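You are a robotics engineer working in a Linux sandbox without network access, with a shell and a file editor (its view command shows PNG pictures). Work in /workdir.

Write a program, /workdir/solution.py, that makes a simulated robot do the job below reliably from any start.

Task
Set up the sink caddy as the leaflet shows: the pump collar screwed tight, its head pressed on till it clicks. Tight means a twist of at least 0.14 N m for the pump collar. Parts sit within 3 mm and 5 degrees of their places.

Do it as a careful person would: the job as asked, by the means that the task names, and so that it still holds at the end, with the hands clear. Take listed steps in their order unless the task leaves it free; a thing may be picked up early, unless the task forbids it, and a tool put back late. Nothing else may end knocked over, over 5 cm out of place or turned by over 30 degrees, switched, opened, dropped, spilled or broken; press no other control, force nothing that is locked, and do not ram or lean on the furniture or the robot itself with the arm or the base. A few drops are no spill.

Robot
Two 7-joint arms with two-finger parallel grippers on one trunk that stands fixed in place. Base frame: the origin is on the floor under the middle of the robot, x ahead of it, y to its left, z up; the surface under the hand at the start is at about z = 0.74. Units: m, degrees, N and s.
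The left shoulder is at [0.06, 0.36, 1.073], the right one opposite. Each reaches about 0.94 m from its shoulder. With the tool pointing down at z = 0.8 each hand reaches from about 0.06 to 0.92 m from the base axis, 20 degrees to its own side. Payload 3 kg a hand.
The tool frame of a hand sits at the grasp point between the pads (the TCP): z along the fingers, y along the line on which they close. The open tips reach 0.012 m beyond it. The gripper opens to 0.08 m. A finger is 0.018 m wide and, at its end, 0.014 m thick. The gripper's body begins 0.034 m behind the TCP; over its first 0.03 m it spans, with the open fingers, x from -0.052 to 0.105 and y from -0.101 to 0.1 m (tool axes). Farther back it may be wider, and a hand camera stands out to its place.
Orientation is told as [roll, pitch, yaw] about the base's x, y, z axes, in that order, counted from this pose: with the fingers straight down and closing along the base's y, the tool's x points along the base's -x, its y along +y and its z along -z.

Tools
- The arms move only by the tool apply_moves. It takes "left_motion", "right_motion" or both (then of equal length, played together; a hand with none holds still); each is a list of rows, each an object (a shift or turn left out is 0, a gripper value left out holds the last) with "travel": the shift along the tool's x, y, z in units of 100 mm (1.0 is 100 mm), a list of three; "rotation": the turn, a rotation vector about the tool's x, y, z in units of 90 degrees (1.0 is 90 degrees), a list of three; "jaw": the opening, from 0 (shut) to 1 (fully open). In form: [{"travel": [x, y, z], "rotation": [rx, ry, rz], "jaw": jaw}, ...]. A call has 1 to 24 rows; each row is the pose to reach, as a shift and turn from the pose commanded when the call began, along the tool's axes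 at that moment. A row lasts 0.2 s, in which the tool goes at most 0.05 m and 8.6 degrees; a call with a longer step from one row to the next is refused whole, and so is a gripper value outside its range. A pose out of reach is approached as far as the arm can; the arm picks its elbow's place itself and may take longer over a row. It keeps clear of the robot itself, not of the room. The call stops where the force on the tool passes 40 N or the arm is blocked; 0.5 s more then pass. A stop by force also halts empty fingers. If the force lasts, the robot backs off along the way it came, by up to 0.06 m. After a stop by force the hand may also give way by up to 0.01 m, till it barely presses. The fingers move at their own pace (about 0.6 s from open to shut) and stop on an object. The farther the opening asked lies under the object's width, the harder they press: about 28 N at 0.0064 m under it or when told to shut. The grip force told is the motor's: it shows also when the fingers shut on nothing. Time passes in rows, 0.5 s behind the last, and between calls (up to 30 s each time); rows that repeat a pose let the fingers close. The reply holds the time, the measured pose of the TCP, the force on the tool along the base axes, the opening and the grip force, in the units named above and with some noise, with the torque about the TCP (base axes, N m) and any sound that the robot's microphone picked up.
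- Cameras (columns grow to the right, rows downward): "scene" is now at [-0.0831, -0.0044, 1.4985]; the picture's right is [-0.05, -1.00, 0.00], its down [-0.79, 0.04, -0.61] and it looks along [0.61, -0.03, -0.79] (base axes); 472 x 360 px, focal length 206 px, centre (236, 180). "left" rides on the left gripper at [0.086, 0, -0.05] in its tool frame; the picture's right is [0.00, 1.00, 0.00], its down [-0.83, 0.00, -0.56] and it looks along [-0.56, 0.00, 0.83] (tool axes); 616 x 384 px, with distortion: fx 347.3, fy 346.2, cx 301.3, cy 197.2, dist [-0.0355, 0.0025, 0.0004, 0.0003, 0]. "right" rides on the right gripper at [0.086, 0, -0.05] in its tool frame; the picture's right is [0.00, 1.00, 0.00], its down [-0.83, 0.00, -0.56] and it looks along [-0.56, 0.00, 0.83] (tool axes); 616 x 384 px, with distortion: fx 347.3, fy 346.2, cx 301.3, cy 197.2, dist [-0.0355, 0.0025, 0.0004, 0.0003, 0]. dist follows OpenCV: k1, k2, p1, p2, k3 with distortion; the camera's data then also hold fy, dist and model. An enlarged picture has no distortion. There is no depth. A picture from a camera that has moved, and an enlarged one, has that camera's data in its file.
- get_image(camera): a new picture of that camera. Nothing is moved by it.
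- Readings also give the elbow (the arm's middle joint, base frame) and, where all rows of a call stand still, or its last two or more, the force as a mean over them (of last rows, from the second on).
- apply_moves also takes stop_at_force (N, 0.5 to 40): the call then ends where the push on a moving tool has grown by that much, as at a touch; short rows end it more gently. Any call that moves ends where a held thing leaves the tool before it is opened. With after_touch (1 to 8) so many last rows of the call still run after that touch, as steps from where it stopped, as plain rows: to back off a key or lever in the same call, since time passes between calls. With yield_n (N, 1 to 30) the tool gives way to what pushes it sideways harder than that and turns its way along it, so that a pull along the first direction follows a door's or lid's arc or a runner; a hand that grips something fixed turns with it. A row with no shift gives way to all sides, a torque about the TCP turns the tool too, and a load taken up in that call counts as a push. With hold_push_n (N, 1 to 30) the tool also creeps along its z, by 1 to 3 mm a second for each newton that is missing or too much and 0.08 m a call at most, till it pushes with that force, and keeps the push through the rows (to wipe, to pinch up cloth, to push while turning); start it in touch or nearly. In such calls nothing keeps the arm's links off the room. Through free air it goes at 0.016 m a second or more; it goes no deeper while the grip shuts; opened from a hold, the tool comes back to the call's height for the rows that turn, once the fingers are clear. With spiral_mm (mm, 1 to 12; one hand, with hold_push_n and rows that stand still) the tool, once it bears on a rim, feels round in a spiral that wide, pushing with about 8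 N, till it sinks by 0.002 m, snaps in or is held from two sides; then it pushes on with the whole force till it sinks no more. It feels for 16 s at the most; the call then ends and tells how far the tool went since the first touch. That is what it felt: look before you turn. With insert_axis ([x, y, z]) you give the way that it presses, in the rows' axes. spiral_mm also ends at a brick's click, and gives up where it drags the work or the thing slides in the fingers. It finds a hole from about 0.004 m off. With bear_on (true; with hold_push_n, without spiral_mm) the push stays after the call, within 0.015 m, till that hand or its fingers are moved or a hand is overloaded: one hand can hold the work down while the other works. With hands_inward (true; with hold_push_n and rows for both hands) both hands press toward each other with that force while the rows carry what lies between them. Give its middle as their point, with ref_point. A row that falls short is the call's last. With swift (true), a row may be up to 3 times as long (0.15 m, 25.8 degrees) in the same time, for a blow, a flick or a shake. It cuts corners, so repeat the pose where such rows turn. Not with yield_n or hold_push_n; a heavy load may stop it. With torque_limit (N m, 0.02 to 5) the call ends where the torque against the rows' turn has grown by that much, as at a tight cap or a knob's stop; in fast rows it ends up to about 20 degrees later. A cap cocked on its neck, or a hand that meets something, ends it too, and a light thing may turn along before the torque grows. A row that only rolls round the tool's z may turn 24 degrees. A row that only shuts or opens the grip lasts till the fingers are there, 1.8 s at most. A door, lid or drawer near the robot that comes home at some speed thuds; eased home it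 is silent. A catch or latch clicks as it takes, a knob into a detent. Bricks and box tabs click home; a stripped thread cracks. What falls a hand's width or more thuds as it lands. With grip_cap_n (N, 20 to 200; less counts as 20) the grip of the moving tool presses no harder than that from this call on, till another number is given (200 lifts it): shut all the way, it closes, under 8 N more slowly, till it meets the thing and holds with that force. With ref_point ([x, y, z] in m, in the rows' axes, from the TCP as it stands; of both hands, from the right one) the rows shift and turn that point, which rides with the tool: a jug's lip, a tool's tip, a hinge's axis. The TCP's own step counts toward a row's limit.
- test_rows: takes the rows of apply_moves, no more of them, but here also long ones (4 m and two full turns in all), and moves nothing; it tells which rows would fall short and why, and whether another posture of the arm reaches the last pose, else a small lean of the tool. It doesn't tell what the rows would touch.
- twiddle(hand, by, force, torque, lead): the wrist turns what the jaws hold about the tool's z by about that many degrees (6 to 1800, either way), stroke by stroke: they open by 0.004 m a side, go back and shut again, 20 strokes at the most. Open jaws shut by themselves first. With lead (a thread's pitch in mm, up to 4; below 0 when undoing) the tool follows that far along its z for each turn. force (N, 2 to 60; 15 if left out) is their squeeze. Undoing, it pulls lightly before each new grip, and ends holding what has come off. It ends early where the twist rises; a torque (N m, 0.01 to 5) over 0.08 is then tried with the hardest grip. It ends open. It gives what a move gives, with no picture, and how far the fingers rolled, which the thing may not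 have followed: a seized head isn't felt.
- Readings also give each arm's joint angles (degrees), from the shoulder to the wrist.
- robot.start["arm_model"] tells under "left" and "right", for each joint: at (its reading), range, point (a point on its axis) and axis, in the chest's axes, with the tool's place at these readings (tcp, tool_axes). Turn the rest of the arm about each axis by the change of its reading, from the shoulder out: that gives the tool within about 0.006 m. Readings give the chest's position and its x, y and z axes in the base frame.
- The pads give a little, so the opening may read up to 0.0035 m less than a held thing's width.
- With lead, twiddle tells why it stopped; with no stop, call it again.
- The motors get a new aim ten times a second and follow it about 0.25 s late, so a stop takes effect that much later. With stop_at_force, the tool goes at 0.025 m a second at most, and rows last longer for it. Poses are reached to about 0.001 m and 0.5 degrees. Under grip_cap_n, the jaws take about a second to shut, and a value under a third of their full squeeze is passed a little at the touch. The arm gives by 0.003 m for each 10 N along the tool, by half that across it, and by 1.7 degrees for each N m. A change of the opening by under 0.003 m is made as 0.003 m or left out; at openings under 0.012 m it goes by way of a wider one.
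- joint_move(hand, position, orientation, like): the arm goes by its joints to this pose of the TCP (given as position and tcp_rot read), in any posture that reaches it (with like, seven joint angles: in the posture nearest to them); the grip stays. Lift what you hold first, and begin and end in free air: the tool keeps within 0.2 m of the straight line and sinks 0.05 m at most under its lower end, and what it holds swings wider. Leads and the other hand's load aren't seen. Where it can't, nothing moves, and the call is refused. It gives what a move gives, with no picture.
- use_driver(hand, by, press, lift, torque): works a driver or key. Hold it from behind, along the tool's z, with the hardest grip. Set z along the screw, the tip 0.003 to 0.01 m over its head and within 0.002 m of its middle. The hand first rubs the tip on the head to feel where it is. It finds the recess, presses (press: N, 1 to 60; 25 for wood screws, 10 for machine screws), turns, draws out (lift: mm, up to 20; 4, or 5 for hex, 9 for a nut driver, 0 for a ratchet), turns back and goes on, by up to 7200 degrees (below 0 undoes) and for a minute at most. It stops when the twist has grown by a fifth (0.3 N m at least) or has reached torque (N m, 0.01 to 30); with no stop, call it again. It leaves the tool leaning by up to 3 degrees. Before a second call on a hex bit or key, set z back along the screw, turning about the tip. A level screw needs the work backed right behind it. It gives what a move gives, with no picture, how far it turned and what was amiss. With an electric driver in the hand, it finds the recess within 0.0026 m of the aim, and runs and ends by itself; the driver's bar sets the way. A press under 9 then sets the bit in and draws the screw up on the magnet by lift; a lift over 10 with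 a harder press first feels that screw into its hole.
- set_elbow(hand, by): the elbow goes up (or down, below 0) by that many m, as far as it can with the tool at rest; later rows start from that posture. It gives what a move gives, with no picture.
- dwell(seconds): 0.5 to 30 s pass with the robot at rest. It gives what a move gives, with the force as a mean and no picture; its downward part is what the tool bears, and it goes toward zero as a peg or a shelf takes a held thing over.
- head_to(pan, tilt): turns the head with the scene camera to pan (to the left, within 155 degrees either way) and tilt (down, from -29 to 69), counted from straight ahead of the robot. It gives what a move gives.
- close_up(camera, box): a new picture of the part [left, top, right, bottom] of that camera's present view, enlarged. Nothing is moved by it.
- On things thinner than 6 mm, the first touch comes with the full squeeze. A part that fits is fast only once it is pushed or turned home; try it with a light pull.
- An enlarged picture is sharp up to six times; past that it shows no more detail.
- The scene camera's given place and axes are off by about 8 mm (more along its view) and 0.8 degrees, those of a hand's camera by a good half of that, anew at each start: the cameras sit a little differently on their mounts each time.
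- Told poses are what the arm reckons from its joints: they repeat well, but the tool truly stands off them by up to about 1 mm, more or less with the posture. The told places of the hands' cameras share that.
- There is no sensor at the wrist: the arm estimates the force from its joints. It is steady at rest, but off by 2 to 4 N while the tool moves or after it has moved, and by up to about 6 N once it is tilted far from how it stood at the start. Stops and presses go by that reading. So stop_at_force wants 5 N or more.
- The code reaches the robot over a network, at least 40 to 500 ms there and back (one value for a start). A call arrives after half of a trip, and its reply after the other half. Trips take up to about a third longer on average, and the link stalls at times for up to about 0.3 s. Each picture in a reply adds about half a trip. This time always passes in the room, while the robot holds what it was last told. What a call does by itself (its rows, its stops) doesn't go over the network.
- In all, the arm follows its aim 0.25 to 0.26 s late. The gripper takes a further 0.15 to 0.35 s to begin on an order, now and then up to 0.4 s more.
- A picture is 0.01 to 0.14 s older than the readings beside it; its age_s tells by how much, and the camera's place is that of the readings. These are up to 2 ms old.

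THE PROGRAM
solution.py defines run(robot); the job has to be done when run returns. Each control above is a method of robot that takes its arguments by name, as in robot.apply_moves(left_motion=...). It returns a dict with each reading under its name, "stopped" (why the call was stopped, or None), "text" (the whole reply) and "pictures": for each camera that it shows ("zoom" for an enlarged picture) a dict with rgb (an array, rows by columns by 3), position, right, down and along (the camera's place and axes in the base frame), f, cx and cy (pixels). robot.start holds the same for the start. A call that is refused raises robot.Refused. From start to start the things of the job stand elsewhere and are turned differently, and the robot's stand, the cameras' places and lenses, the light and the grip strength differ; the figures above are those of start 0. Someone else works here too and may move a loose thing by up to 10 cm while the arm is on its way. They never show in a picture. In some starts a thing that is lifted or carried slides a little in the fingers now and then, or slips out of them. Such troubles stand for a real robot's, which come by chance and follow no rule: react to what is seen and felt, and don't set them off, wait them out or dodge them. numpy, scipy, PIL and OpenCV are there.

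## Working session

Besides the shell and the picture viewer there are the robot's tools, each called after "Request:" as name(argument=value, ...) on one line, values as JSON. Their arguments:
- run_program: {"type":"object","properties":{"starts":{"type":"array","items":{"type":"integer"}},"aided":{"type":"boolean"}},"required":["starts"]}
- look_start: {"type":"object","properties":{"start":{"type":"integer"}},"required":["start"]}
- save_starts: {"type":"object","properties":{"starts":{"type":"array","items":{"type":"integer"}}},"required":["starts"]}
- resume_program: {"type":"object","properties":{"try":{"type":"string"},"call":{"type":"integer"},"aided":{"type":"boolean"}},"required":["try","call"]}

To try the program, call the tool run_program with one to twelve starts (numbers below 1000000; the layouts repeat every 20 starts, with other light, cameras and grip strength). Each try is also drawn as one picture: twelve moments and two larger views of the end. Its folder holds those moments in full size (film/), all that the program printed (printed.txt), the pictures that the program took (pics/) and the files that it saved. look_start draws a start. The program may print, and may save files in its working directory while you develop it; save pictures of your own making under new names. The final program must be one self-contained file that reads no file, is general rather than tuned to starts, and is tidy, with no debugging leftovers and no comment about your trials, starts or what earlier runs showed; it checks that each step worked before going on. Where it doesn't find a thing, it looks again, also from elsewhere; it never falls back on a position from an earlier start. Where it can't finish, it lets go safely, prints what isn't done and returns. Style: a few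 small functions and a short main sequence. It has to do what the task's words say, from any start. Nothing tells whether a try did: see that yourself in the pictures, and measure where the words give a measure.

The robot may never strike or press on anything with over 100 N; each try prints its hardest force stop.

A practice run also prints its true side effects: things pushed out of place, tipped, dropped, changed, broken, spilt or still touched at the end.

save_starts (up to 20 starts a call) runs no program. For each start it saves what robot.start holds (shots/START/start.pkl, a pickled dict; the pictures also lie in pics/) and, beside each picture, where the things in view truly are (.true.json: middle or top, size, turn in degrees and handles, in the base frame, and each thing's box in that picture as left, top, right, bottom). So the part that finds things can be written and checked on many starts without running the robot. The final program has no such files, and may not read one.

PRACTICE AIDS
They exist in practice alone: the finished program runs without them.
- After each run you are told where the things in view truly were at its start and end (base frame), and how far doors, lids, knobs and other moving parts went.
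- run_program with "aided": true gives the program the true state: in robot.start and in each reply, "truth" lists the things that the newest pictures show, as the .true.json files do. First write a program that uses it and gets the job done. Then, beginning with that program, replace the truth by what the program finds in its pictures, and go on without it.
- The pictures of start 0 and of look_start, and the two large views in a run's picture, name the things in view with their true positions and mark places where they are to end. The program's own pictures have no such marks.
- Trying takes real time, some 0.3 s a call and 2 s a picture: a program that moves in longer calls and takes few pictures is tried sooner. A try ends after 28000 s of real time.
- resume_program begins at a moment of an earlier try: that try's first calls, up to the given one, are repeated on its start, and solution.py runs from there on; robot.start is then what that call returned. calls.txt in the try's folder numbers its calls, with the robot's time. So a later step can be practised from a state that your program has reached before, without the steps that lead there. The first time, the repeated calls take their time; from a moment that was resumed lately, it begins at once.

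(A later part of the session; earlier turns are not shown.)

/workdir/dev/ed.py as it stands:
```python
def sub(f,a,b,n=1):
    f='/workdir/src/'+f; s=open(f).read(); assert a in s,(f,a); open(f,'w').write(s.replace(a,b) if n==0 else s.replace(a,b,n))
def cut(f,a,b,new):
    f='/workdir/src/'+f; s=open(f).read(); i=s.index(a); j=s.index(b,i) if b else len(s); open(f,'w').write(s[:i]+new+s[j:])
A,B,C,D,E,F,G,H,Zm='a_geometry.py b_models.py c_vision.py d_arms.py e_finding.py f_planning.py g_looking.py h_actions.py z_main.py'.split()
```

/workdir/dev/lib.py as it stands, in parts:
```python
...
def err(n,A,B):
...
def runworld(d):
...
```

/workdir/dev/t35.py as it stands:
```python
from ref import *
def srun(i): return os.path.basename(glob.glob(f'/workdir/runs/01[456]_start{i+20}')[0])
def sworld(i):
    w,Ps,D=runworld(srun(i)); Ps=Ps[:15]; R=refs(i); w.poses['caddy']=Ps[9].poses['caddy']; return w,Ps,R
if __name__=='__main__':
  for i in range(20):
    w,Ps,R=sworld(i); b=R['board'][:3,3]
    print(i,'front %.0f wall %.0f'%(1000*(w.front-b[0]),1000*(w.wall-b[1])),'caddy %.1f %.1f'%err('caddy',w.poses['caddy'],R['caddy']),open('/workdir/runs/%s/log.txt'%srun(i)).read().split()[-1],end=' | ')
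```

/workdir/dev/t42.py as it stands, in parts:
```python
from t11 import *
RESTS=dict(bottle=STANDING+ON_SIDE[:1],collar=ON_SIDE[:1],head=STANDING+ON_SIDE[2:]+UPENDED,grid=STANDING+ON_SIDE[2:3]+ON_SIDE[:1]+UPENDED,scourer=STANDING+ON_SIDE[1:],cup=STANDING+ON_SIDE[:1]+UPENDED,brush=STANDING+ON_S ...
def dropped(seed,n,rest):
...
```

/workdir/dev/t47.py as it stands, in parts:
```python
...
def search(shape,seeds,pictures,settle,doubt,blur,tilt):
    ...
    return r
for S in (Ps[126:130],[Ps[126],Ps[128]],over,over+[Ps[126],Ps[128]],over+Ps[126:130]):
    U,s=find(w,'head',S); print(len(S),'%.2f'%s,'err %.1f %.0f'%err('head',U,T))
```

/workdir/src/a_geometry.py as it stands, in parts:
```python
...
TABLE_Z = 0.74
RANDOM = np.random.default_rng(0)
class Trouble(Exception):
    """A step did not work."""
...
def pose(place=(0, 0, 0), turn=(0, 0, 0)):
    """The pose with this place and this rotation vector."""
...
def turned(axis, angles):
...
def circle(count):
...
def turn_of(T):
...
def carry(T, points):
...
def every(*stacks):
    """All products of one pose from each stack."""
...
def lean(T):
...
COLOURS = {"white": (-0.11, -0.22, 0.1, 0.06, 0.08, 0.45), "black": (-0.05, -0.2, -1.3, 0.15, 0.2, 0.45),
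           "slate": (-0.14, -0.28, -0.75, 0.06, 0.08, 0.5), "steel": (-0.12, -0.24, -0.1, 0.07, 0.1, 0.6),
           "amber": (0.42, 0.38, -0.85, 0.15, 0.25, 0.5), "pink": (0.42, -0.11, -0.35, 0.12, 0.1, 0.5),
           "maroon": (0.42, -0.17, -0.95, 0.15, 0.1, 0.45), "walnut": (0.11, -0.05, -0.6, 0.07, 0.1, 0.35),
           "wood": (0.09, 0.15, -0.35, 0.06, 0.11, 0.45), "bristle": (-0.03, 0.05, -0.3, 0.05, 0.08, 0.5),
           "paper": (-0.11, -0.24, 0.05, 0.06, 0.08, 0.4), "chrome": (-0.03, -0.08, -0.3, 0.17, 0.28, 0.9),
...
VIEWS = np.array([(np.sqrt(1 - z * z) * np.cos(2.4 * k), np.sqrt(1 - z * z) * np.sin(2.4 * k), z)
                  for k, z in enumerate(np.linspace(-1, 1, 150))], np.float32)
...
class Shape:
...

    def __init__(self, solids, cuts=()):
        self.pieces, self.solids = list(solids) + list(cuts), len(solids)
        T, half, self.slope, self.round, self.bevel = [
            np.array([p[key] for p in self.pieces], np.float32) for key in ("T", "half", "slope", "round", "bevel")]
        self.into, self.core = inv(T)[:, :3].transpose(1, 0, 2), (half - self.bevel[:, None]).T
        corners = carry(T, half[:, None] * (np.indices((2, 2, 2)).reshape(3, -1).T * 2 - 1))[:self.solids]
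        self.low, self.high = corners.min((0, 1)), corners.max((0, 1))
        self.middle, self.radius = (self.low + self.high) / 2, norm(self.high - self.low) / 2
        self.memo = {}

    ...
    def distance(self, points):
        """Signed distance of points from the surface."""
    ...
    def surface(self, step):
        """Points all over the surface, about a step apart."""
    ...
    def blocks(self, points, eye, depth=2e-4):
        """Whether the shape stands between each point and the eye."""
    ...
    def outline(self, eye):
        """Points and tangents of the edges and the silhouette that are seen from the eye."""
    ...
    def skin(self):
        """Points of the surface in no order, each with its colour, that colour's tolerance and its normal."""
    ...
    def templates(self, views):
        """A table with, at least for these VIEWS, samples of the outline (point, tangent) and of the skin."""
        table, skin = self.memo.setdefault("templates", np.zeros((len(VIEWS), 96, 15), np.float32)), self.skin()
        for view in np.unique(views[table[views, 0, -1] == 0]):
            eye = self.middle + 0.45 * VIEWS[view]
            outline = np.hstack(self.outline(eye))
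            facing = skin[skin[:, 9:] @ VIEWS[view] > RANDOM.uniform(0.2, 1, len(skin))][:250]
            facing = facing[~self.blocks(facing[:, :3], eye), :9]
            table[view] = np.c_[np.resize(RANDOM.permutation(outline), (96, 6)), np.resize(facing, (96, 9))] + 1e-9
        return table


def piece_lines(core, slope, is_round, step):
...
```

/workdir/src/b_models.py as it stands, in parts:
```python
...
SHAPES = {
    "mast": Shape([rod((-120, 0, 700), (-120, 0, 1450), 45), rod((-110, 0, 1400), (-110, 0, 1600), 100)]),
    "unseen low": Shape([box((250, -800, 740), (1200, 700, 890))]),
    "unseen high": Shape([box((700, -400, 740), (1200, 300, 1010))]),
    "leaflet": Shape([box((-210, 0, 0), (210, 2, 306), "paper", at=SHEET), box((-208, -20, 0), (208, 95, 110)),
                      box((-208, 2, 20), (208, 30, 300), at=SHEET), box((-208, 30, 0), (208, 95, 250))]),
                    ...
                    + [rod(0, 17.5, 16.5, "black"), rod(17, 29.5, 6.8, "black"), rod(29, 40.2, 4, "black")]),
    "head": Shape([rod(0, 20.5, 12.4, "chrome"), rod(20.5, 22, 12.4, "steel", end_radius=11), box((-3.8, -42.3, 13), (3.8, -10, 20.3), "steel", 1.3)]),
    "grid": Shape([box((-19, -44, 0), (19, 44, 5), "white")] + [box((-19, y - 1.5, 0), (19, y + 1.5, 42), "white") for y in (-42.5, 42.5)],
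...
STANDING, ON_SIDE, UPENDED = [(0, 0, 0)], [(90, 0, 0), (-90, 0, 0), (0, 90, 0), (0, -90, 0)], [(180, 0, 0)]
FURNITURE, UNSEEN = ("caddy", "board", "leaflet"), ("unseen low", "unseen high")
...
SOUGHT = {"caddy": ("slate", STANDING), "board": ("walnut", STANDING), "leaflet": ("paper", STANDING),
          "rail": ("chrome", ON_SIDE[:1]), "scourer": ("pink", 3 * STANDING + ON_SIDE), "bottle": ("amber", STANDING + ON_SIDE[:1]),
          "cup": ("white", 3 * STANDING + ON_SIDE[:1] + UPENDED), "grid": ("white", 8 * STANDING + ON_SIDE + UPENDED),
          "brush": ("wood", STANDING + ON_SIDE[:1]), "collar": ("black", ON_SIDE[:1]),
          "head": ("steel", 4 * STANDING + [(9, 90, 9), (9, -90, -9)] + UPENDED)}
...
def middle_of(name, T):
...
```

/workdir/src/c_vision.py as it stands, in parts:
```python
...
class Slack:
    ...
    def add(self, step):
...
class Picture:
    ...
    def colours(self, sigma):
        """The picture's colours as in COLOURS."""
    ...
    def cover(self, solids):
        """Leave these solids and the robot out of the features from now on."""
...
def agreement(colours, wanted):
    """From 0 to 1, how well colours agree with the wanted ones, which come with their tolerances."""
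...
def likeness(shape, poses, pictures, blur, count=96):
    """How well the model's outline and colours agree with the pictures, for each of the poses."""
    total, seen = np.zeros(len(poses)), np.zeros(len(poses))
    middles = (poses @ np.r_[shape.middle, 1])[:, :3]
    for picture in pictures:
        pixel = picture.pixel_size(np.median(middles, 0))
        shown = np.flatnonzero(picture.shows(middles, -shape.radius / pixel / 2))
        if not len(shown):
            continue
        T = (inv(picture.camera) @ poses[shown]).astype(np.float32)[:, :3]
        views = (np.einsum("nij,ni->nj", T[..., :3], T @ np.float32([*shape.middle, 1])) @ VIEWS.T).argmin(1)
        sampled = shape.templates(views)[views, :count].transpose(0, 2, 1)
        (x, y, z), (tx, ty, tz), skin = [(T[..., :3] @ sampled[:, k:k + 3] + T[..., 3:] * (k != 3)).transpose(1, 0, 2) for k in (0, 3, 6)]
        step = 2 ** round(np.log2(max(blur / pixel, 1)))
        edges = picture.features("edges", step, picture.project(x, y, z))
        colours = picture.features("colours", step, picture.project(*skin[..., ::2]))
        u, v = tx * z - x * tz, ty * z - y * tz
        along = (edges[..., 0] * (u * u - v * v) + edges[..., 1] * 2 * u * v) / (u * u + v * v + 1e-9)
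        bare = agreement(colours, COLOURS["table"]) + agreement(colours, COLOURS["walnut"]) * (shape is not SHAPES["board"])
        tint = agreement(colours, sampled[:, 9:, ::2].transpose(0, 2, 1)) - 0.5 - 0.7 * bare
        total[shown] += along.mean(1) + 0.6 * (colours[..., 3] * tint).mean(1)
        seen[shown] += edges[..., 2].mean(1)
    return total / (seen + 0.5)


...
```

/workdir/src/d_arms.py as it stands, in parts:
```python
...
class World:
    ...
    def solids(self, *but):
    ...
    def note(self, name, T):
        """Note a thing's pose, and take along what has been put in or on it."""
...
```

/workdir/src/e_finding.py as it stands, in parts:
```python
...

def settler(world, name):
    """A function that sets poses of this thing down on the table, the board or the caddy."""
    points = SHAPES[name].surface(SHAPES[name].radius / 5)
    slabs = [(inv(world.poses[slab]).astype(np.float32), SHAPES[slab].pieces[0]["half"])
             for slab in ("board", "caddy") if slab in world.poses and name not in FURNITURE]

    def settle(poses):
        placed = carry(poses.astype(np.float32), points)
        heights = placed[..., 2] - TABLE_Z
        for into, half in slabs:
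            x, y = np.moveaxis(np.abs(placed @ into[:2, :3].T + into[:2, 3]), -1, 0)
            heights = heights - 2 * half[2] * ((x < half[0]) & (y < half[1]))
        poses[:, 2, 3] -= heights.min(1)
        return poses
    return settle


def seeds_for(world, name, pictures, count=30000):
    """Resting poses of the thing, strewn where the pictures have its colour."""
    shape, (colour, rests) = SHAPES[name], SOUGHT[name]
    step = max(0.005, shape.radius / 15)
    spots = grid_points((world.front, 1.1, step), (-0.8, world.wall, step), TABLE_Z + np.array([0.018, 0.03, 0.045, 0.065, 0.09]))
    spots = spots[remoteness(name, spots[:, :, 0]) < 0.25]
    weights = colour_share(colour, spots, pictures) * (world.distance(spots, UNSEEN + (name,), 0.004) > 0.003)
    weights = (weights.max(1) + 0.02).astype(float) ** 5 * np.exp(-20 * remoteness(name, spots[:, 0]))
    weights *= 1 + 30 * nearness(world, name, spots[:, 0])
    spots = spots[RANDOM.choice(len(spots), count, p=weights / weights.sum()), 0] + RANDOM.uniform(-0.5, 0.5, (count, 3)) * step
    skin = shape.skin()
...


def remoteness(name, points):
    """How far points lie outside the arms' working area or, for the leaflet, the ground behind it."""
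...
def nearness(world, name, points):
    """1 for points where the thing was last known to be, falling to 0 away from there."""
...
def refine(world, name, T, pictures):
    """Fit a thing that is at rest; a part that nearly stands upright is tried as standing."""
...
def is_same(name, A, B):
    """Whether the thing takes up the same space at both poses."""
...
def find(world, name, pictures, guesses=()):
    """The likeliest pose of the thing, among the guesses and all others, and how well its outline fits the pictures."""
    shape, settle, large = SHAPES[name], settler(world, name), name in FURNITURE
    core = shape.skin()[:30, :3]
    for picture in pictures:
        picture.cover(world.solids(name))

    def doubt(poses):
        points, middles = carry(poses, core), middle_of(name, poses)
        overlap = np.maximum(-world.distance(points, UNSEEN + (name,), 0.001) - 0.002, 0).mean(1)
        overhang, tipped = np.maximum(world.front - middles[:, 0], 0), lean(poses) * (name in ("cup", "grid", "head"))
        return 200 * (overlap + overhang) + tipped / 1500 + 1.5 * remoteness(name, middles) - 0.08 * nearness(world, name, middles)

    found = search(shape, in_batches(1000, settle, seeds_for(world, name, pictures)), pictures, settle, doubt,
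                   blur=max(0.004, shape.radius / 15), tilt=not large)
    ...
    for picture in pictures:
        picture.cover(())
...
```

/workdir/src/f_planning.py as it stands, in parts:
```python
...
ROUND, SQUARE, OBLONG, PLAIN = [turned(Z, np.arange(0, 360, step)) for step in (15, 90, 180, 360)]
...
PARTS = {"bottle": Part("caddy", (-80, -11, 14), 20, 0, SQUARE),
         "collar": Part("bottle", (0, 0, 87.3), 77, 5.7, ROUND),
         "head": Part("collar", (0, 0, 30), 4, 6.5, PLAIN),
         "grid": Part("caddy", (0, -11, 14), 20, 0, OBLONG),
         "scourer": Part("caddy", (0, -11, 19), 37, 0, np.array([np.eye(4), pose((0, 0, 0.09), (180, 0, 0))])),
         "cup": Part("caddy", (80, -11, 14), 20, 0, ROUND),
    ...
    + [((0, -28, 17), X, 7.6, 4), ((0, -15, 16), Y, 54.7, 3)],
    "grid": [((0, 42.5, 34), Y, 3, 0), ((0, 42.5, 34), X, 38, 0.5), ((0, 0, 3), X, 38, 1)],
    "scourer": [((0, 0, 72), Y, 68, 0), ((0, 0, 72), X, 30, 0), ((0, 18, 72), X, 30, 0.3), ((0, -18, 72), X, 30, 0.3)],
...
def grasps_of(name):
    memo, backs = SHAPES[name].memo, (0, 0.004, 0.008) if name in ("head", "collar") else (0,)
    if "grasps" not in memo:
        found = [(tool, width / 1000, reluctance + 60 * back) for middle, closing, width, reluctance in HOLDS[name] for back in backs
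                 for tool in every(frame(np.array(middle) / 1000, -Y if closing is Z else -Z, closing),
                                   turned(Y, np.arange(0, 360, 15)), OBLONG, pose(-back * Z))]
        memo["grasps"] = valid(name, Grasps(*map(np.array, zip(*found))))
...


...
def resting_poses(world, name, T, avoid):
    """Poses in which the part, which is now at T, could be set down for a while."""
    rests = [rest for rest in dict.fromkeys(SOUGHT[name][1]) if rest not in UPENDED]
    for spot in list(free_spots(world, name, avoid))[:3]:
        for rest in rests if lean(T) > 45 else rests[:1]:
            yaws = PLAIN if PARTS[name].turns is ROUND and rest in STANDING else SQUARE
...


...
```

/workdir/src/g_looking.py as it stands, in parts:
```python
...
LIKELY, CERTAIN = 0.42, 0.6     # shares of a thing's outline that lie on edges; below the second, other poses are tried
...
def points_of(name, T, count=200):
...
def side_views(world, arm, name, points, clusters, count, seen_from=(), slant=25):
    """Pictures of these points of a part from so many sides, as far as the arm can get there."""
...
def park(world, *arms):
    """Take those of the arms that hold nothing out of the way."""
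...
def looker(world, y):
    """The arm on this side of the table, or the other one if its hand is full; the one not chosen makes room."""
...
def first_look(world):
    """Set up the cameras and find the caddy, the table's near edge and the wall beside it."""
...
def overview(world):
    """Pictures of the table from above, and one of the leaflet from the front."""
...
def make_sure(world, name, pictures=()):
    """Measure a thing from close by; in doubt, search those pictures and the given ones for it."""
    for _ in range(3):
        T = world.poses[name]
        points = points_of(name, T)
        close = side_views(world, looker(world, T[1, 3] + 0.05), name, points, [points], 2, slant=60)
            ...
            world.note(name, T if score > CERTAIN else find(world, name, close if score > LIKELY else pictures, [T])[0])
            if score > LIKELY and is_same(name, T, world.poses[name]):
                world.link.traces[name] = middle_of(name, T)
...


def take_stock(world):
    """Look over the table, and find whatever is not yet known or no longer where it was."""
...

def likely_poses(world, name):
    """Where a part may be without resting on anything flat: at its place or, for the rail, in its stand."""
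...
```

```bash
cd /workdir/dev; sed -i 's/^for S in/import lib; lib.search=search\nfor S in/' t47.py; OPENBLAS_NUM_THREADS=1 python3 t47.py
```

```text
 near seeds 10 ranks [3337 3643 7436 7620 7875] true [0.02, 0.17, 0.25] doubt [-0.0169]
    [0.6777 0.0335 0.7674] 169 [0.29, 0.36, 0.41] [0.0373]
    [0.6756 0.0309 0.7719] 155 [0.28, 0.35, 0.39] [0.0288]
    [0.6641 0.0105 0.7745] 108 [0.39, 0.4, 0.41] [0.01]
4 0.37 err 13.0 100
 near seeds 4 ranks [4037 6737 7015 9132] true [0.03, 0.15, 0.19] doubt [-0.0169]
    [0.6647 0.0146 0.7652] 10 [0.24, 0.31, 0.34] [-0.0628]
    [0.6775 0.0325 0.7683] 167 [0.36, 0.37, 0.37] [0.0358]
    [0.6704 0.0304 0.7728] 26 [0.26, 0.3, 0.31] [-0.0512]
2 0.21 err 23.2 120
 near seeds 5 ranks [3216 5526 6260 6734 7237] true [0.01, 0.14, 0.21] doubt [-0.0169]
    [0.6669 0.0281 0.7733] 60 [0.23, 0.33, 0.37] [-0.0162]
    [0.6778 0.036  0.7672] 168 [0.29, 0.35, 0.37] [0.0374]
    [0.6718 0.0314 0.7688] 14 [0.15, 0.25, 0.26] [-0.0641]
7 0.33 err 19.5 93
 near seeds 5 ranks [2510 3108 4594 6316 7345] true [0.01, 0.15, 0.21] doubt [-0.0169]
    [0.6653 0.0247 0.7674] 63 [0.25, 0.33, 0.35] [-0.0277]
    [0.6723 0.0309 0.7691] 17 [0.18, 0.28, 0.3] [-0.0626]
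    [0.6773 0.0318 0.7703] 160 [0.33, 0.39, 0.38] [0.0316]
9 0.32 err 18.0 96
 near seeds 12 ranks [3595 3670 4347 4606 5469] true [0.01, 0.17, 0.25] doubt [-0.0169]
    [0.6775 0.0336 0.7689] 165 [0.31, 0.37, 0.38] [0.0349]
    [0.6754 0.0318 0.7655] 174 [0.27, 0.37, 0.39] [0.041]
    [0.6657 0.0272 0.7707] 24 [0.18, 0.29, 0.33] [-0.0236]
11 0.31 err 17.1 103
```

```bash
cd /workdir/dev; cat > p6.py <<'EOF'
from ed import *
cut(E,'''        overhang, tipped =''','    found = search(','''        overhang, askew = np.maximum(world.front - middles[:, 0], 0), np.degrees(np.arccos((poses[:, 2, :3] @ ups.T).max(1).clip(-1, 1)))
        tipped = lean(poses) * (name in ("cup", "grid", "head")) / 1500 + np.clip(askew - 8, 0, 20) / 170 * (name != "rail")
        return 200 * (overlap + overhang) + tipped + 1.5 * remoteness(name, middles) - 0.08 * nearness(world, name, middles)

''')
sub(E,'''    core = shape.skin()[:30, :3]
''','''    core, ups = shape.skin()[:30, :3], every(pose(turn=SOUGHT[name][1]), PLAIN if large else PARTS[name].turns)[:, 2, :3]
''')
EOF
python3 p6.py;  OPENBLAS_NUM_THREADS=1 python3 t47.py; echo; echo edges only; sed 's/^for S in/lib.COLOURS["steel"]=lib.COLOURS["chrome"]; H.memo.clear()\nfor S in/' t47.py > /tmp/t47b.py; PYTHONPATH=. OPENBLAS_NUM_THREADS=1 python3 /tmp/t47b.py
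```

```text
 near seeds 10 ranks [3337 3643 7436 7620 7875] true [0.02, 0.17, 0.25] doubt [-0.0169]
    [0.6761 0.0319 0.7659] 173 [0.27, 0.35, 0.38] [0.0403]
    [0.6586 0.0123 0.7643] 83 [0.37, 0.34, 0.35] [0.0273]
    [0.6614 0.0219 0.765 ] 11 [0.44, 0.46, 0.48] [0.1293]
4 0.37 err 8.1 94
 near seeds 13 ranks [4546 5384 6593 7402 7666] true [0.04, 0.15, 0.19] doubt [-0.0169]
    [0.6742 0.0275 0.7629] 5 [0.19, 0.27, 0.3] [-0.0659]
    [0.6779 0.0335 0.7679] 168 [0.37, 0.4, 0.4] [0.0621]
    [0.6752 0.0296 0.7652] 174 [0.33, 0.37, 0.37] [0.0414]
2 0.30 err 7.7 90
 near seeds 7 ranks [2542 2819 3927 5628 5714] true [0.01, 0.14, 0.21] doubt [-0.0169]
    [0.6781 0.0324 0.7632] 176 [0.28, 0.35, 0.36] [0.0419]
    [0.6779 0.0327 0.763 ] 1 [0.15, 0.2, 0.21] [-0.0748]
    [0.6741 0.0273 0.763 ] 4 [0.13, 0.23, 0.24] [-0.0627]
7 0.27 err 7.0 90
 near seeds 10 ranks [2507 3067 3291 3340 3383] true [0.02, 0.15, 0.21] doubt [-0.0169]
    [0.6774 0.0329 0.7665] 171 [0.35, 0.39, 0.39] [0.0436]
    [0.6777 0.0323 0.7632] 1 [0.17, 0.22, 0.22] [-0.075]
    [0.6755 0.0298 0.7638] 174 [0.27, 0.34, 0.33] [0.041]
9 0.29 err 7.7 91
 near seeds 14 ranks [3303 3505 3620 4182 4654] true [0.01, 0.16, 0.24] doubt [-0.0169]
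    [0.678  0.0329 0.7664] 171 [0.33, 0.39, 0.4] [0.043]
    [0.6755 0.032  0.7636] 177 [0.27, 0.36, 0.38] [0.0432]
    [0.6739 0.0286 0.7633] 1 [0.13, 0.25, 0.28] [-0.0702]
11 0.32 err 7.6 91

edges onlyTraceback (most recent call last):
  File "/tmp/t47b.py", line 1, in <module>
    from lib import *
  File "/workdir/dev/lib.py", line 2, in <module>
    for _f in sorted(glob.glob('/workdir/src/[a-y]_*.py')): exec(compile(open(_f).read(),_f,'exec'))
                                                            ~~~~^^^^^^^^^^^^^^^^^^^^^^^^^^^^^^^^^^^^
  File "/workdir/src/a_geometry.py", line 11, in <module>
    import cv2
ModuleNotFoundError: No module named 'cv2'
```

```bash
cd /workdir/dev; cp /tmp/t47b.py t47b.py; OPENBLAS_NUM_THREADS=1 python3 t47b.py; sed -i 's/^for S in.*/lib.agreement=lambda c,w:0*c[...,0]\nfor S in (Ps[126:130],[Ps[127],Ps[129]]):/' t47b.py; echo; OPENBLAS_NUM_THREADS=1 python3 t47b.py
```

```text
 near seeds 2 ranks [ 398 6404] true [0.11, 0.27, 0.38] doubt [-0.0169]
    [0.6645 0.0187 0.7654] 10 [0.24, 0.31, 0.36] [-0.0513]
    [0.6773 0.0347 0.7643] 3 [0.24, 0.33, 0.38] [-0.0728]
    [0.6727 0.0305 0.7673] 12 [0.29, 0.36, 0.38] [-0.0226]
4 0.36 err 5.5 88
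 near seeds 1 ranks [500] true [0.11, 0.21, 0.27] doubt [-0.0169]
    [0.6649 0.0177 0.7654] 8 [0.28, 0.33, 0.36] [-0.0638]
    [0.6779 0.0286 0.7632] 4 [0.3, 0.37, 0.38] [-0.0728]
    [0.6779 0.0331 0.7674] 169 [0.4, 0.42, 0.43] [0.0558]
2 0.31 err 5.2 88
 near seeds 1 ranks [196] true [0.09, 0.22, 0.29] doubt [-0.0169]
    [0.6778 0.031  0.7631] 0 [0.3, 0.37, 0.38] [-0.0754]
    [0.6701 0.0276 0.7668] 9 [0.27, 0.36, 0.36] [-0.0335]
7 0.28 err 5.2 88
 near seeds 0 ranks [] true [0.11, 0.25, 0.31] doubt [-0.0169]
    [0.6771 0.0307 0.7635] 2 [0.3, 0.38, 0.4] [-0.0743]
    [0.6656 0.0205 0.7659] 9 [0.29, 0.36, 0.37] [-0.0441]
9 0.29 err 5.2 88
 near seeds 0 ranks [] true [0.11, 0.26, 0.36] doubt [-0.0169]
    [0.6762 0.0304 0.7637] 3 [0.28, 0.37, 0.39] [-0.0733]
    [0.6623 0.0234 0.7656] 12 [0.51, 0.48, 0.48] [0.1357]
11 0.31 err 5.7 88

 near seeds 0 ranks [] true [-0.18, -0.06, 0.05] doubt [-0.0169]
    [0.6561 0.0572 0.765 ] 6 [0.22, 0.26, 0.28] [0.1198]
    [0.5028 0.0167 0.7535] 6 [0.12, 0.15, 0.15] [-0.0008]
    [0.8546 0.1338 0.7545] 8 [0.14, 0.16, 0.17] [0.023]
4 0.34 err 35.8 91
 near seeds 2 ranks [26861 28200] true [-0.16, -0.02, 0.12] doubt [-0.0169]
    [0.7294 0.0259 0.7515] 2 [0.0, 0.0, -0.0] [-0.0754]
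    [0.733  0.0471 0.7514] 1 [-0.0, -0.0, -0.0] [-0.071]
    [0.7299 0.0146 0.7515] 1 [-0.0, -0.01, -0.01] [-0.0755]
2 0.27 err 52.9 91
```

```bash
cd /workdir/dev; cp -r ../src /tmp/src_before_sheen; cat > p7.py <<'EOF'
from ed import *
sub(A,'''            outline = np.hstack(self.outline(eye))
            facing = skin[skin[:, 9:] @ VIEWS[view] > RANDOM.uniform(0.2, 1, len(skin))][:250]
            facing = facing[~self.blocks(facing[:, :3], eye), :9]
            table[view] = np.c_[np.resize(RANDOM.permutation(outline), (96, 6)), np.resize(facing, (96, 9))] + 1e-9
''','''            facing = skin[skin[:, 9:] @ VIEWS[view] > RANDOM.uniform(0.2, 1, len(skin))][:250]
            facing = facing[~self.blocks(facing[:, :3], eye)]
            gleams = facing[np.isclose(facing[:, 3:9], COLOURS["chrome"]).all(1) & (np.abs(facing[:, 11]) < 0.1), :3][:50 * self.gleams]
            lines = np.r_[np.hstack(self.outline(eye)), np.c_[gleams, 0 * gleams + Z]]
            table[view] = np.c_[np.resize(RANDOM.permutation(lines), (96, 6)), np.resize(facing[:, :9], (96, 9))] + 1e-9
''')
sub(A,'''    def __init__(self, solids, cuts=()):
''','''    def __init__(self, solids, cuts=(), gleams=False):
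        self.gleams = gleams        # whether its chrome shows streaks of light along its z axis
''')
sub(B,'''"steel", 1.3)]),''','''"steel", 1.3)], gleams=True),''')
EOF
python3 p7.py; OPENBLAS_NUM_THREADS=1 python3 t47.py; sed 's/^for S in/lib.COLOURS["steel"]=lib.COLOURS["chrome"]; H.memo.clear()\nfor S in/' t47.py > t47b.py;  OPENBLAS_NUM_THREADS=1 python3 t47b.py
```

```text
 near seeds 10 ranks [ 654  723  751 1334 1433] true [0.12, 0.24, 0.32] doubt [-0.0169]
    [0.6796 0.0301 0.7622] 94 [0.22, 0.37, 0.46] [-0.0132]
    [0.6608 0.0218 0.7649] 9 [0.54, 0.52, 0.53] [0.1222]
    [0.6727 0.0308 0.7655] 8 [0.14, 0.23, 0.27] [-0.0638]
4 0.46 err 2.4 7
 near seeds 10 ranks [ 144  173  319  375 5775] true [0.16, 0.24, 0.28] doubt [-0.0169]
    [0.6805 0.0296 0.7627] 94 [0.24, 0.32, 0.35] [-0.014]
    [0.6736 0.0299 0.7644] 5 [0.2, 0.28, 0.31] [-0.0696]
    [0.67   0.0298 0.7689] 14 [0.19, 0.28, 0.31] [-0.019]
2 0.36 err 3.1 7
 near seeds 12 ranks [   4   11   64 1186 1273] true [0.16, 0.26, 0.29] doubt [-0.0169]
    [0.6807 0.0306 0.7615] 91 [0.18, 0.28, 0.32] [-0.0156]
    [0.674  0.0307 0.7666] 10 [0.12, 0.21, 0.22] [-0.0569]
    [0.6791 0.0358 0.7668] 170 [0.29, 0.3, 0.29] [0.048]
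7 0.41 err 1.6 3
 near seeds 14 ranks [ 17  48  57  59 101] true [0.17, 0.27, 0.3] doubt [-0.0169]
    [0.6801 0.0299 0.7635] 91 [0.2, 0.3, 0.33] [-0.0158]
    [0.6734 0.0313 0.7673] 11 [0.13, 0.23, 0.26] [-0.0466]
9 0.39 err 3.4 5
 near seeds 17 ranks [115 122 158 193 299] true [0.15, 0.27, 0.32] doubt [-0.0169]
    [0.6802 0.0303 0.7624] 96 [0.23, 0.34, 0.37] [-0.0119]
    [0.681  0.0335 0.7664] 91 [0.22, 0.33, 0.38] [0.0055]
    [0.6602 0.0225 0.7644] 13 [0.38, 0.44, 0.46] [0.1536]
11 0.45 err 2.4 4
 near seeds 2 ranks [ 208 1550] true [0.2, 0.31, 0.4] doubt [-0.0169]
    [0.6804 0.0345 0.7647] 81 [0.23, 0.34, 0.44] [-0.0033]
    [0.6735 0.0324 0.7653] 7 [0.23, 0.3, 0.33] [-0.0691]
    [0.6786 0.0329 0.7639] 3 [0.23, 0.31, 0.35] [-0.0736]
4 0.43 err 6.9 8
 near seeds 0 ranks [] true [0.21, 0.26, 0.3] doubt [-0.0169]
    [0.6762 0.0328 0.767 ] 10 [0.28, 0.33, 0.36] [-0.0596]
    [0.6743 0.0311 0.7644] 4 [0.28, 0.32, 0.33] [-0.0714]
    [0.6913 0.0182 0.7637] 6 [0.22, 0.27, 0.28] [-0.0752]
2 0.34 err 8.5 93
 near seeds 1 ranks [433] true [0.16, 0.25, 0.31] doubt [-0.0169]
    [0.6736 0.0289 0.7673] 10 [0.26, 0.34, 0.34] [-0.054]
    [0.6644 0.0171 0.7653] 9 [0.22, 0.29, 0.31] [-0.0598]
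    [0.6779 0.0306 0.7631] 0 [0.22, 0.27, 0.28] [-0.0753]
7 0.28 err 4.7 88
 near seeds 0 ranks [] true [0.19, 0.28, 0.32] doubt [-0.0169]
    [0.6738 0.0306 0.7678] 11 [0.27, 0.35, 0.36] [-0.0451]
    [0.6777 0.0329 0.7692] 15 [0.29, 0.36, 0.36] [-0.0239]
    [0.6702 0.0286 0.7678] 12 [0.26, 0.33, 0.34] [-0.0401]
9 0.30 err 10.1 92
 near seeds 1 ranks [124] true [0.19, 0.3, 0.37] doubt [-0.0169]
    [0.6741 0.0316 0.7675] 11 [0.24, 0.32, 0.35] [-0.0488]
11 0.32 err 10.2 97
```

```bash
cd /workdir/dev; export OPENBLAS_NUM_THREADS=1; (timeout 570 python3 t36.py "range(0,20,2)" > /tmp/a.txt 2>&1 &) ; timeout 570 python3 t36.py "range(1,20,2)" > /tmp/b.txt 2>&1; sleep 8; cat /tmp/a.txt /tmp/b.txt | sed 's/ \([0-9.]*\)\/[0-9.]*|/ \1|/g'
```

```text
0 cad 0.59 0.8|boa 0.48 0.6|lea 0.68 5.8|rai 0.49 1.0|sco 0.56 0.2|bot 0.58 0.9|cup 0.69 0.2|gri 0.63 0.5|bru 0.53 0.8|col 0.49 0.1|hea 0.15 321.0/29 <<< 75s
2 cad 0.64 0.8|boa 0.57 0.8|lea 0.64 6.9|rai 0.45 0.9|sco 0.50 1.1|bot 0.62 1.2|cup 0.62 1.3|gri 0.59 0.5|bru 0.48 0.9|col 0.45 1.3|hea 0.42 0.8/1 81s
4 cad 0.54 0.5|boa 0.55 1.2|lea 0.13 9.8|rai 0.49 1.7|sco 0.51 0.9|bot 0.60 2.0|cup 0.61 1.0|gri 0.56 2.0|bru 0.45 0.9|col 0.46 1.5|hea 0.49 146.6/133 <<< 73s
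6 cad 0.55 0.9|boa 0.46 1.1|lea 0.61 9.2|rai 0.47 0.9|sco 0.58 1.6|bot 0.58 0.8|cup 0.60 1.7|gri 0.62 1.6|bru 0.47 1.7|col 0.48 0.7|hea 0.45 0.4/3 81s
8 cad 0.58 0.9|boa 0.53 0.7|lea 0.64 7.5|rai 0.43 1.4|sco 0.55 1.5|bot 0.57 0.9|cup 0.68 1.6|gri 0.57 1.9|bru 0.50 1.4|col 0.44 1.4|hea 0.44 0.9/4 84s
10 cad 0.56 0.3|boa 0.52 0.9|lea 0.63 5.3|rai 0.46 1.6|sco 0.55 1.5|bot 0.65 2.0|cup 0.62 1.3|gri 0.59 1.3|bru 0.45 1.3|col 0.48 1.5|hea 0.16 189.8/114 <<< 84s
1 cad 0.49 1.6|boa 0.48 0.8|lea 0.44 1.7|rai 0.54 1.1|sco 0.61 1.5|bot 0.67 1.3|cup 0.67 0.6|gri 0.67 1.5|bru 0.49 0.8|col 0.46 1.4|hea 0.39 1.7/2 74s
3 cad 0.63 0.5|boa 0.59 0.8|lea 0.54 2.2|rai 0.52 0.9|sco 0.57 0.5|bot 0.63 0.6|cup 0.75 0.8|gri 0.61 1.1|bru 0.48 0.8|col 0.58 1.3|hea 0.43 0.6/1 87s
5 cad 0.59 0.5|boa 0.56 1.9|lea 0.07 125.0|rai 0.51 1.6|sco 0.60 0.9|bot 0.65 1.8|cup 0.74 1.5|gri 0.61 1.5|bru 0.42 0.9|col 0.13 440.3/175 <<<|hea 0.30 312.6/113 <<< 82s
7 cad 0.51 0.5|boa 0.49 1.5|lea 0.66 7.8|rai 0.49 0.9|sco 0.60 1.5|bot 0.68 0.9|cup 0.68 1.7|gri 0.58 1.5|bru 0.51 1.7|col 0.44 1.1|hea 0.45 1.6/3 82s
9 cad 0.50 1.2|boa 0.43 1.0|lea 0.66 5.4|rai 0.42 2.0|sco 0.50 1.0|bot 0.56 1.1|cup 0.62 0.7|gri 0.57 1.5|bru 0.46 0.7|col 0.46 0.8|hea 0.38 0.4/4 88s
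11 cad 0.66 0.1|boa 0.55 0.3|lea 0.63 6.9|rai 0.46 0.6|sco 0.51 0.9|bot 0.62 0.7|cup 0.58 0.9|gri 0.59 1.2|bru 0.49 0.7|col 0.48 1.1|hea 0.42 1.0/2 78s
```

```bash
cd /workdir/dev; export OPENBLAS_NUM_THREADS=1; sed -i "s#glob.glob('/workdir/src/\[a-y\]_\*.py')#glob.glob(os.environ.get('SRC','/workdir/src')+'/[a-y]_*.py')#" lib.py; cat > t48.py <<'EOF'
from t35 import *
for i in eval(sys.argv[1]):
    w,Ps,R=sworld(i); pictures=Ps[:2]+Ps[3:]; w.poses.update(R); txt=[]
    for name in sys.argv[2].split(','):
        if name not in R: continue
        del w.poses[name]; T,s=find(w,name,pictures); w.poses[name]=R[name]
        for P in pictures: P.cover(w.solids(name))
        e=err(name,T,R[name]); txt.append('%s %.2f %.1f/%.0f%s'%(name[:3],s,*e,' <<< %s true like %s false %s'%(np.round(carry(T,SHAPES[name].middle)[0],2),*[[round(float(likeness(SHAPES[name],U[None],pictures,b)[0]),2) for b in (0.004,0.001)] for U in (R[name],T)]) if e[0]>3 or e[1]>8 else ''))
    print(i,'|'.join(txt),end='; ',flush=True)
print()
EOF
(SRC=/workdir/bak/src5 timeout 570 python3 t48.py "range(20)" head > /tmp/a.txt 2>&1 &) ; timeout 570 python3 t48.py "range(20)" head > /tmp/b.txt 2>&1; sleep 8; cat /tmp/a.txt /tmp/b.txt
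```

```text
0 hea 0.41 1.7/5; 1 hea 0.39 1.8/2; 2 hea 0.42 0.8/1; 3 hea 0.44 0.6/2; 4 hea 0.39 0.8/2; 5 hea 0.40 1.6/3; 6 hea 0.43 0.6/3; 7 hea 0.47 1.8/3; 8 hea 0.44 0.9/4; 9 hea 0.38 0.4/4; 10 hea 0.44 1.5/2; 11 hea 0.42 1.0/2; 12 hea 0.40 2.8/10 <<< [0.69 0.08 0.75] true like [0.55, 0.57] false [0.6, 0.73]; 13 hea 0.40 1.1/3; 14 hea 0.44 0.7/2; 15 hea 0.42 1.7/2; 16 hea 0.42 1.3/3; 17 hea 0.37 1.1/6; 18 hea 0.43 0.2/3; 19 hea 0.45 0.9/3; 
0 hea 0.34 5.7/19 <<< [ 0.46 -0.07  0.76] true like [0.26, 0.34] false [0.23, 0.27]; 1 hea 0.39 1.8/2; 2 hea 0.42 0.8/1; 3 hea 0.44 0.4/2; 4 hea 0.39 0.9/2; 5 hea 0.40 1.5/3; 6 hea 0.43 0.6/3; 7 hea 0.47 1.8/3; 8 hea 0.44 0.9/4; 9 hea 0.39 0.7/3; 10 hea 0.44 1.5/2; 11 hea 0.42 1.0/2; 12 hea 0.40 2.7/9 <<< [0.69 0.08 0.75] true like [0.2, 0.26] false [0.24, 0.39]; 13 hea 0.41 2.0/7; 14 hea 0.45 0.8/1; 15 hea 0.42 1.2/2; 16 hea 0.42 1.3/3; 17 hea 0.41 0.7/2; 18 hea 0.43 0.3/3; 19 hea 0.45 0.9/3; 
```

```bash
cd /workdir/dev; export OPENBLAS_NUM_THREADS=1; sed -i 's/- 0.5 - 0.7 \* bare/- 0.5 - BARE * bare/' ../src/c_vision.py; sed -i 's/^OPPONENTS = .*/&\nBARE = 0.3/' ../src/c_vision.py; cat > t49.py <<'EOF'
import lib
from lib import *
# the first stock of full runs: search every part again among the overviews, the others as first found
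for d in sys.argv[1].split(','):
    w,Ps,D=runworld(d); k=[i for i,P in enumerate(Ps) if P.zoom][0]; pics=[P for P in Ps[:k-1]]; R=[P for P in Ps if P.load][0].poses; R=dict(Ps[[P.no for P in Ps if P.load][0]-2].poses)
    w.poses=dict(Ps[k].poses); txt=[]
    for name in sys.argv[2].split(','):
      for b in eval(sys.argv[3]):
        lib.BARE=b; keep=dict(w.poses)
        for n in list(SOUGHT)[list(SOUGHT).index(name):]: w.poses.pop(n,0)
        T,s=find(w,name,pics); w.poses=keep; e=err(name,T,R[name]); txt.append('%s %.2f %.0f/%.0f%s'%(name[:3],s,*e,' <<<%s'%np.round(middle_of(name,T),2) if e[0]>3.5 or e[1]>10 else ''))
    print(d[-7:],len(pics),'|'.join(txt),flush=True)
EOF
(timeout 570 python3 t49.py 022_start0,022_start1,022_start3,022_start4,022_start5,022_start7 head "(0,0.3,0.7)" > /tmp/a.txt 2>&1 &) ; timeout 570 python3 t49.py 022_start8,022_start9,018_start2,018_start6,018_start11,018_start12 head "(0,0.3,0.7)" > /tmp/b.txt 2>&1; sleep 8; cat /tmp/a.txt /tmp/b.txt; python3 t47.py | grep err;  sed 's/^for S in/lib.BARE=0\nfor S in/' t47.py > t47b.py; python3 t47b.py | grep err
```

```text
_start0 15 hea 0.43 1/4|hea 0.38 4/174 <<<[ 0.46 -0.07  0.76]|hea 0.40 2/10 <<<[ 0.46 -0.07  0.75]
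_start1 15 hea 0.39 1/0|hea 0.39 1/0|hea 0.39 1/0
_start3 15 hea 0.40 1/2|hea 0.40 1/3|hea 0.40 1/3
_start4 15 hea 0.43 0/0|hea 0.43 0/0|hea 0.40 466/176 <<<[ 0.83 -0.26  0.75]
_start5 15 hea 0.40 0/1|hea 0.41 0/1|hea 0.24 439/160 <<<[ 0.81 -0.27  0.75]
_start7 15 hea 0.46 0/1|hea 0.46 0/1|hea 0.46 0/1
_start8 15 hea 0.42 0/1|hea 0.42 0/1|hea 0.23 470/139 <<<[0.97 0.25 0.75]
_start9 15 hea 0.49 0/1|hea 0.48 0/1|hea 0.49 0/1
_start2 15 hea 0.42 1/0|hea 0.42 1/1|hea 0.41 1/1
_start6 15 hea 0.40 1/0|hea 0.40 1/0|hea 0.40 1/0
start11 15 hea 0.40 1/0|hea 0.40 1/0|hea 0.41 1/0
start12 15 hea 0.41 1/1|hea 0.39 1/2|hea 0.39 1/2
4 0.49 err 2.8 5
2 0.40 err 2.9 5
7 0.28 err 6.3 10
9 0.41 err 1.3 2
11 0.43 err 2.9 6
4 0.46 err 3.7 7
2 0.36 err 2.9 6
7 0.33 err 6.2 6
9 0.39 err 1.7 1
11 0.45 err 4.1 8
```

```bash
cd /workdir/dev; cat > p8.py <<'EOF'
from ed import *
sub(C,'\nBARE = 0.3','')
cut(C,'''        bare = agreement''','''        seen[shown] +=''','''        tint = agreement(colours, sampled[:, 9:, ::2].transpose(0, 2, 1)) - 0.5
        total[shown] += along.mean(1) + 0.6 * (colours[..., 3] * tint).mean(1)
''')
cut(E,'''        points, middles = carry(poses, core)''','    found = search(','''        middles, askew = middle_of(name, poses), np.degrees(np.arccos((poses[:, 2, :3] @ ups.T).max(1).clip(-1, 1)))
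        overlap = np.maximum(-world.distance(carry(poses, core), UNSEEN + (name,), 0.001) - 0.002, 0).mean(1)
        overhang, near = np.maximum(world.front - middles[:, 0], 0), nearness(world, name, middles)
        tipped = lean(poses) * (name in ("cup", "grid", "head")) * (1 - near) / 1500 + np.clip(askew - 8, 0, 20) * (name != "rail") / 170
        return 200 * (overlap + overhang) + tipped + 1.5 * remoteness(name, middles) - 0.08 * near

''')
cut(E,'def settler(','def seeds_for(','''def settler(world, name):
    """A function that sets poses of this thing down on the table, on the board, or on the caddy and into its pockets."""
    points = SHAPES[name].surface(SHAPES[name].radius / 5)
    slabs = [(slab, inv(world.poses[slab]).astype(np.float32)) for slab in ("board", "caddy") if slab in world.poses and name in PARTS]

    def settle(poses):
        placed = carry(poses.astype(np.float32), points)
        heights = placed[..., 2] - TABLE_Z
        for slab, into in slabs:
            local, half = carry(into, placed), SHAPES[slab].pieces[0]["half"]
            over = (np.abs(local[..., 0]) < half[0]) & (np.abs(local[..., 1]) < half[1])
            sunk = slab == "caddy" and SHAPES[slab].distance(local[over] * (X + Y) + 0.024 * Z) > -0.002
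            heights[over] -= 2 * half[2] - 0.02 * sunk
        poses[:, 2, 3] -= heights.min(1)
        return poses
    return settle


''')
sub(G,'''    for _ in range(3):
        T = world.poses[name]
        points = points_of(name, T)''','''    for enough in LIKELY - np.array((0, 0.03, 0.06)):
        T = world.poses[name]
        points = points_of(name, T)''')
sub(G,'if score > LIKELY and is_same(name, T, world.poses[name]):','if score > enough and is_same(name, T, world.poses[name]):')
cut(G,'def take_stock(','def likely_poses(','''def look_round(world, name):
    """Pictures from three sides of the ground where the part was last known to be."""
    ground = world.link.traces[name] * (X + Y) + (TABLE_Z + 0.02) * Z + np.r_[0.02 * circle(8), 0.06 * circle(16)]
    return side_views(world, looker(world, ground[0, 1] + 0.05), name, ground, [], 3, slant=60)


def take_stock(world):
    """Look over the table, and find whatever is not yet known, no longer where it was, or next to such a part."""
    park(world, *world.arms)
    world.poses.update(dict.fromkeys(UNSEEN, np.eye(4)))
    pictures = (first_look(world) if "caddy" not in world.poses else []) + overview(world)
    if len(pictures) < 4:
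        raise Trouble("the table could not be looked over")
    loose = [name for name in SOUGHT if name in world.poses and name not in world.placed]
    for name in loose:
        fitted, score = refine(world, name, world.poses[name], pictures)
        if score < 0.3 or not is_same(name, world.poses[name], fitted):
            world.unsure.add(name)
    for lost in sorted(world.unsure & set(PARTS) & set(world.link.traces)):
        pictures += look_round(world, lost)
        world.unsure.update(name for name in loose if name in PARTS and nearness(world, lost, middle_of(name, world.poses[name])) > 0.5)
    sought = [name for name in SOUGHT if name in world.unsure]
    before = {name: [world.poses.pop(name)] for name in sought if name in PARTS and name in world.poses}
    for name in sought:
        T, score = find(world, name, pictures, likely_poses(world, name) + before.get(name, []))
        if name in FURNITURE and score < 0.25:
            raise Trouble(f"the {name} was not found")
        world.note(name, T)
    world.unsure -= {"board", "leaflet"}
    for name in sorted(world.unsure, key=lambda name: world.poses[name][1, 3]):
        with suppress(Trouble):
            make_sure(world, name, pictures)
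    for name in UNSEEN:
        del world.poses[name]
    park(world, *world.arms)


''')
cut(F,'''    "grid": [((0, 42.5, 34), Y''','SPARE = ','''    "grid": [((0, 42.5, 34), Y, 3, 0), ((0, 42.5, 34), X, 38, 0.5), ((0, 0, 3), X, 38, 1), ((0, 42.5, 14), X, 38, 2)]
    + [hold for side in (-1, 1) for hold in (((11 * side, 42.5, 28), Y, 3, 2), ((15 * side, 0, 2.5), Z, 5, 3), ((0, 22 * side, 0), X, 38, 2))],
    "scourer": [((x, 0, z), Y, 68, abs(x) / 7 + (72 - z) / 27) for x in (0, -7, 7) for z in (72, 45)]
    + [((0, y, z), X, 30, abs(y) / 60 + (72 - z) / 27) for y in (0, -18, 18) for z in (72, 45)],
    "cup": [((0, 0, 34), Y, 54, 0), ((0, 25.4, 34), Y, 3, 1), ((0, 0, 20), Y, 54, 0.5)],
    "brush": [((0, 0, 62), Y, 30, 0), ((0, 0, 35), Y, 42, 0.5)],
    "rail": [((x, 0, 136), Y, 8, abs(x) / 30) for x in (0, -25, 25)] + [((x, 0, 136), Z, 8, 4 + abs(x) / 30) for x in (0, -45, 45)],
}
''')
sub(F,'''(0, 0.004, 0.008) if name in ("head", "collar") else (0,)''','''{"head": (0, 4, 8), "collar": (0, 4, 8), "rail": (0, 9.5)}.get(name, (0,))''')
sub(F,'reluctance + 60 * back)','reluctance + 0.06 * back)')
sub(F,'OBLONG, pose(-back * Z))]','OBLONG, pose(-back * Z / 1000))]')
sub(F,'''    rests = [rest for rest in dict.fromkeys(SOUGHT[name][1]) if rest not in UPENDED]
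''','''    rests = [rest for rest in dict.fromkeys(SOUGHT[name][1]) if rest not in UPENDED]
    rests += [(-23, 88, -23), (-23, -88, 23)] * (name == "head" and lean(T) > 135)      # from these it rolls onto its side
''')
EOF
python3 p8.py; python3 - <<'EOF'
from lib import *
for a in (11.6,-30): print(turn_of(turned(Y,90)@turned(Z,a)),turn_of(turned(Y,-90)@turned(Z,-a)))
for n in PARTS: print(n,len(grasps_of(n).tools))
EOF
sed -i 's/head=STANDING+ON_SIDE\[2:\]+UPENDED/head=[(9,90,9)]+UPENDED/; s/scourer=STANDING+ON_SIDE\[1:\]/scourer=ON_SIDE[1:3]/; s/grid=STANDING+/grid=/; s/brush=STANDING+/brush=/' t42.py
export OPENBLAS_NUM_THREADS=1; (timeout 500 python3 t42.py scourer,grid,rail "range(6)" > /tmp/a.txt 2>&1 &) ; timeout 500 python3 t42.py head,brush "range(5)" > /tmp/b.txt 2>&1; sleep 5; cat /tmp/a.txt /tmp/b.txt
```

```text
[ 9.1078 89.6647  9.1078] [  9.1078 -89.6647  -9.1078]
[-23.5131  87.7519 -23.5131] [-23.5131 -87.7519  23.5131]
bottle 94
collar 422
head 1860
grid 236
scourer 230
cup 76
brush 46
rail 218
scourer (-90, 0, 0) 0 [0.527 0.248 0.786] sco r w30 45/45 1s
scourer (-90, 0, 0) 1 [0.662 0.346 0.786] sco l w30 0/90 1s
scourer (-90, 0, 0) 2 [0.446 0.244 0.786] sco l w30 0/90 1s
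scourer (-90, 0, 0) 3 [0.539 0.251 0.786] FAIL no way to take the scourer 2s
scourer (-90, 0, 0) 4 [0.43  0.27  0.786] sco r w30 30/60 1s
scourer (-90, 0, 0) 5 [0.565 0.323 0.786] sco l w30 15/75 1s
Traceback (most recent call last):
  File "/workdir/dev/t42.py", line 31, in <module>
    print(n,rest,s,np.round(m,3),bring(w,n),flush=True)
                                 ~~~~~^^^^^
  File "/workdir/dev/t42.py", line 19, in bring
    try: p=plan(w,n)
           ~~~~^^^^^
  File "/workdir/src/f_planning.py", line 214, in plan
    for T, depth in places + [(T, 0) for T in resting_poses(world, name, first.T, away_from)]:
                                              ~~~~~~~~~~~~~^^^^^^^^^^^^^^^^^^^^^^^^^^^^^^^^^
  File "/workdir/src/f_planning.py", line 169, in resting_poses
    rests += [(-23, 88, -23), (-23, -88, 23)] * (name == "head" and lean(T) > 135)      # from these it rolls onto its side
             ~~~~~~~~~~~~~~~~~~~~~~~~~~~~~~~~~^~~~~~~~~~~~~~~~~~~~~~~~~~~~~~~~~~~~
TypeError: can't multiply sequence by non-int of type 'numpy.bool'
```

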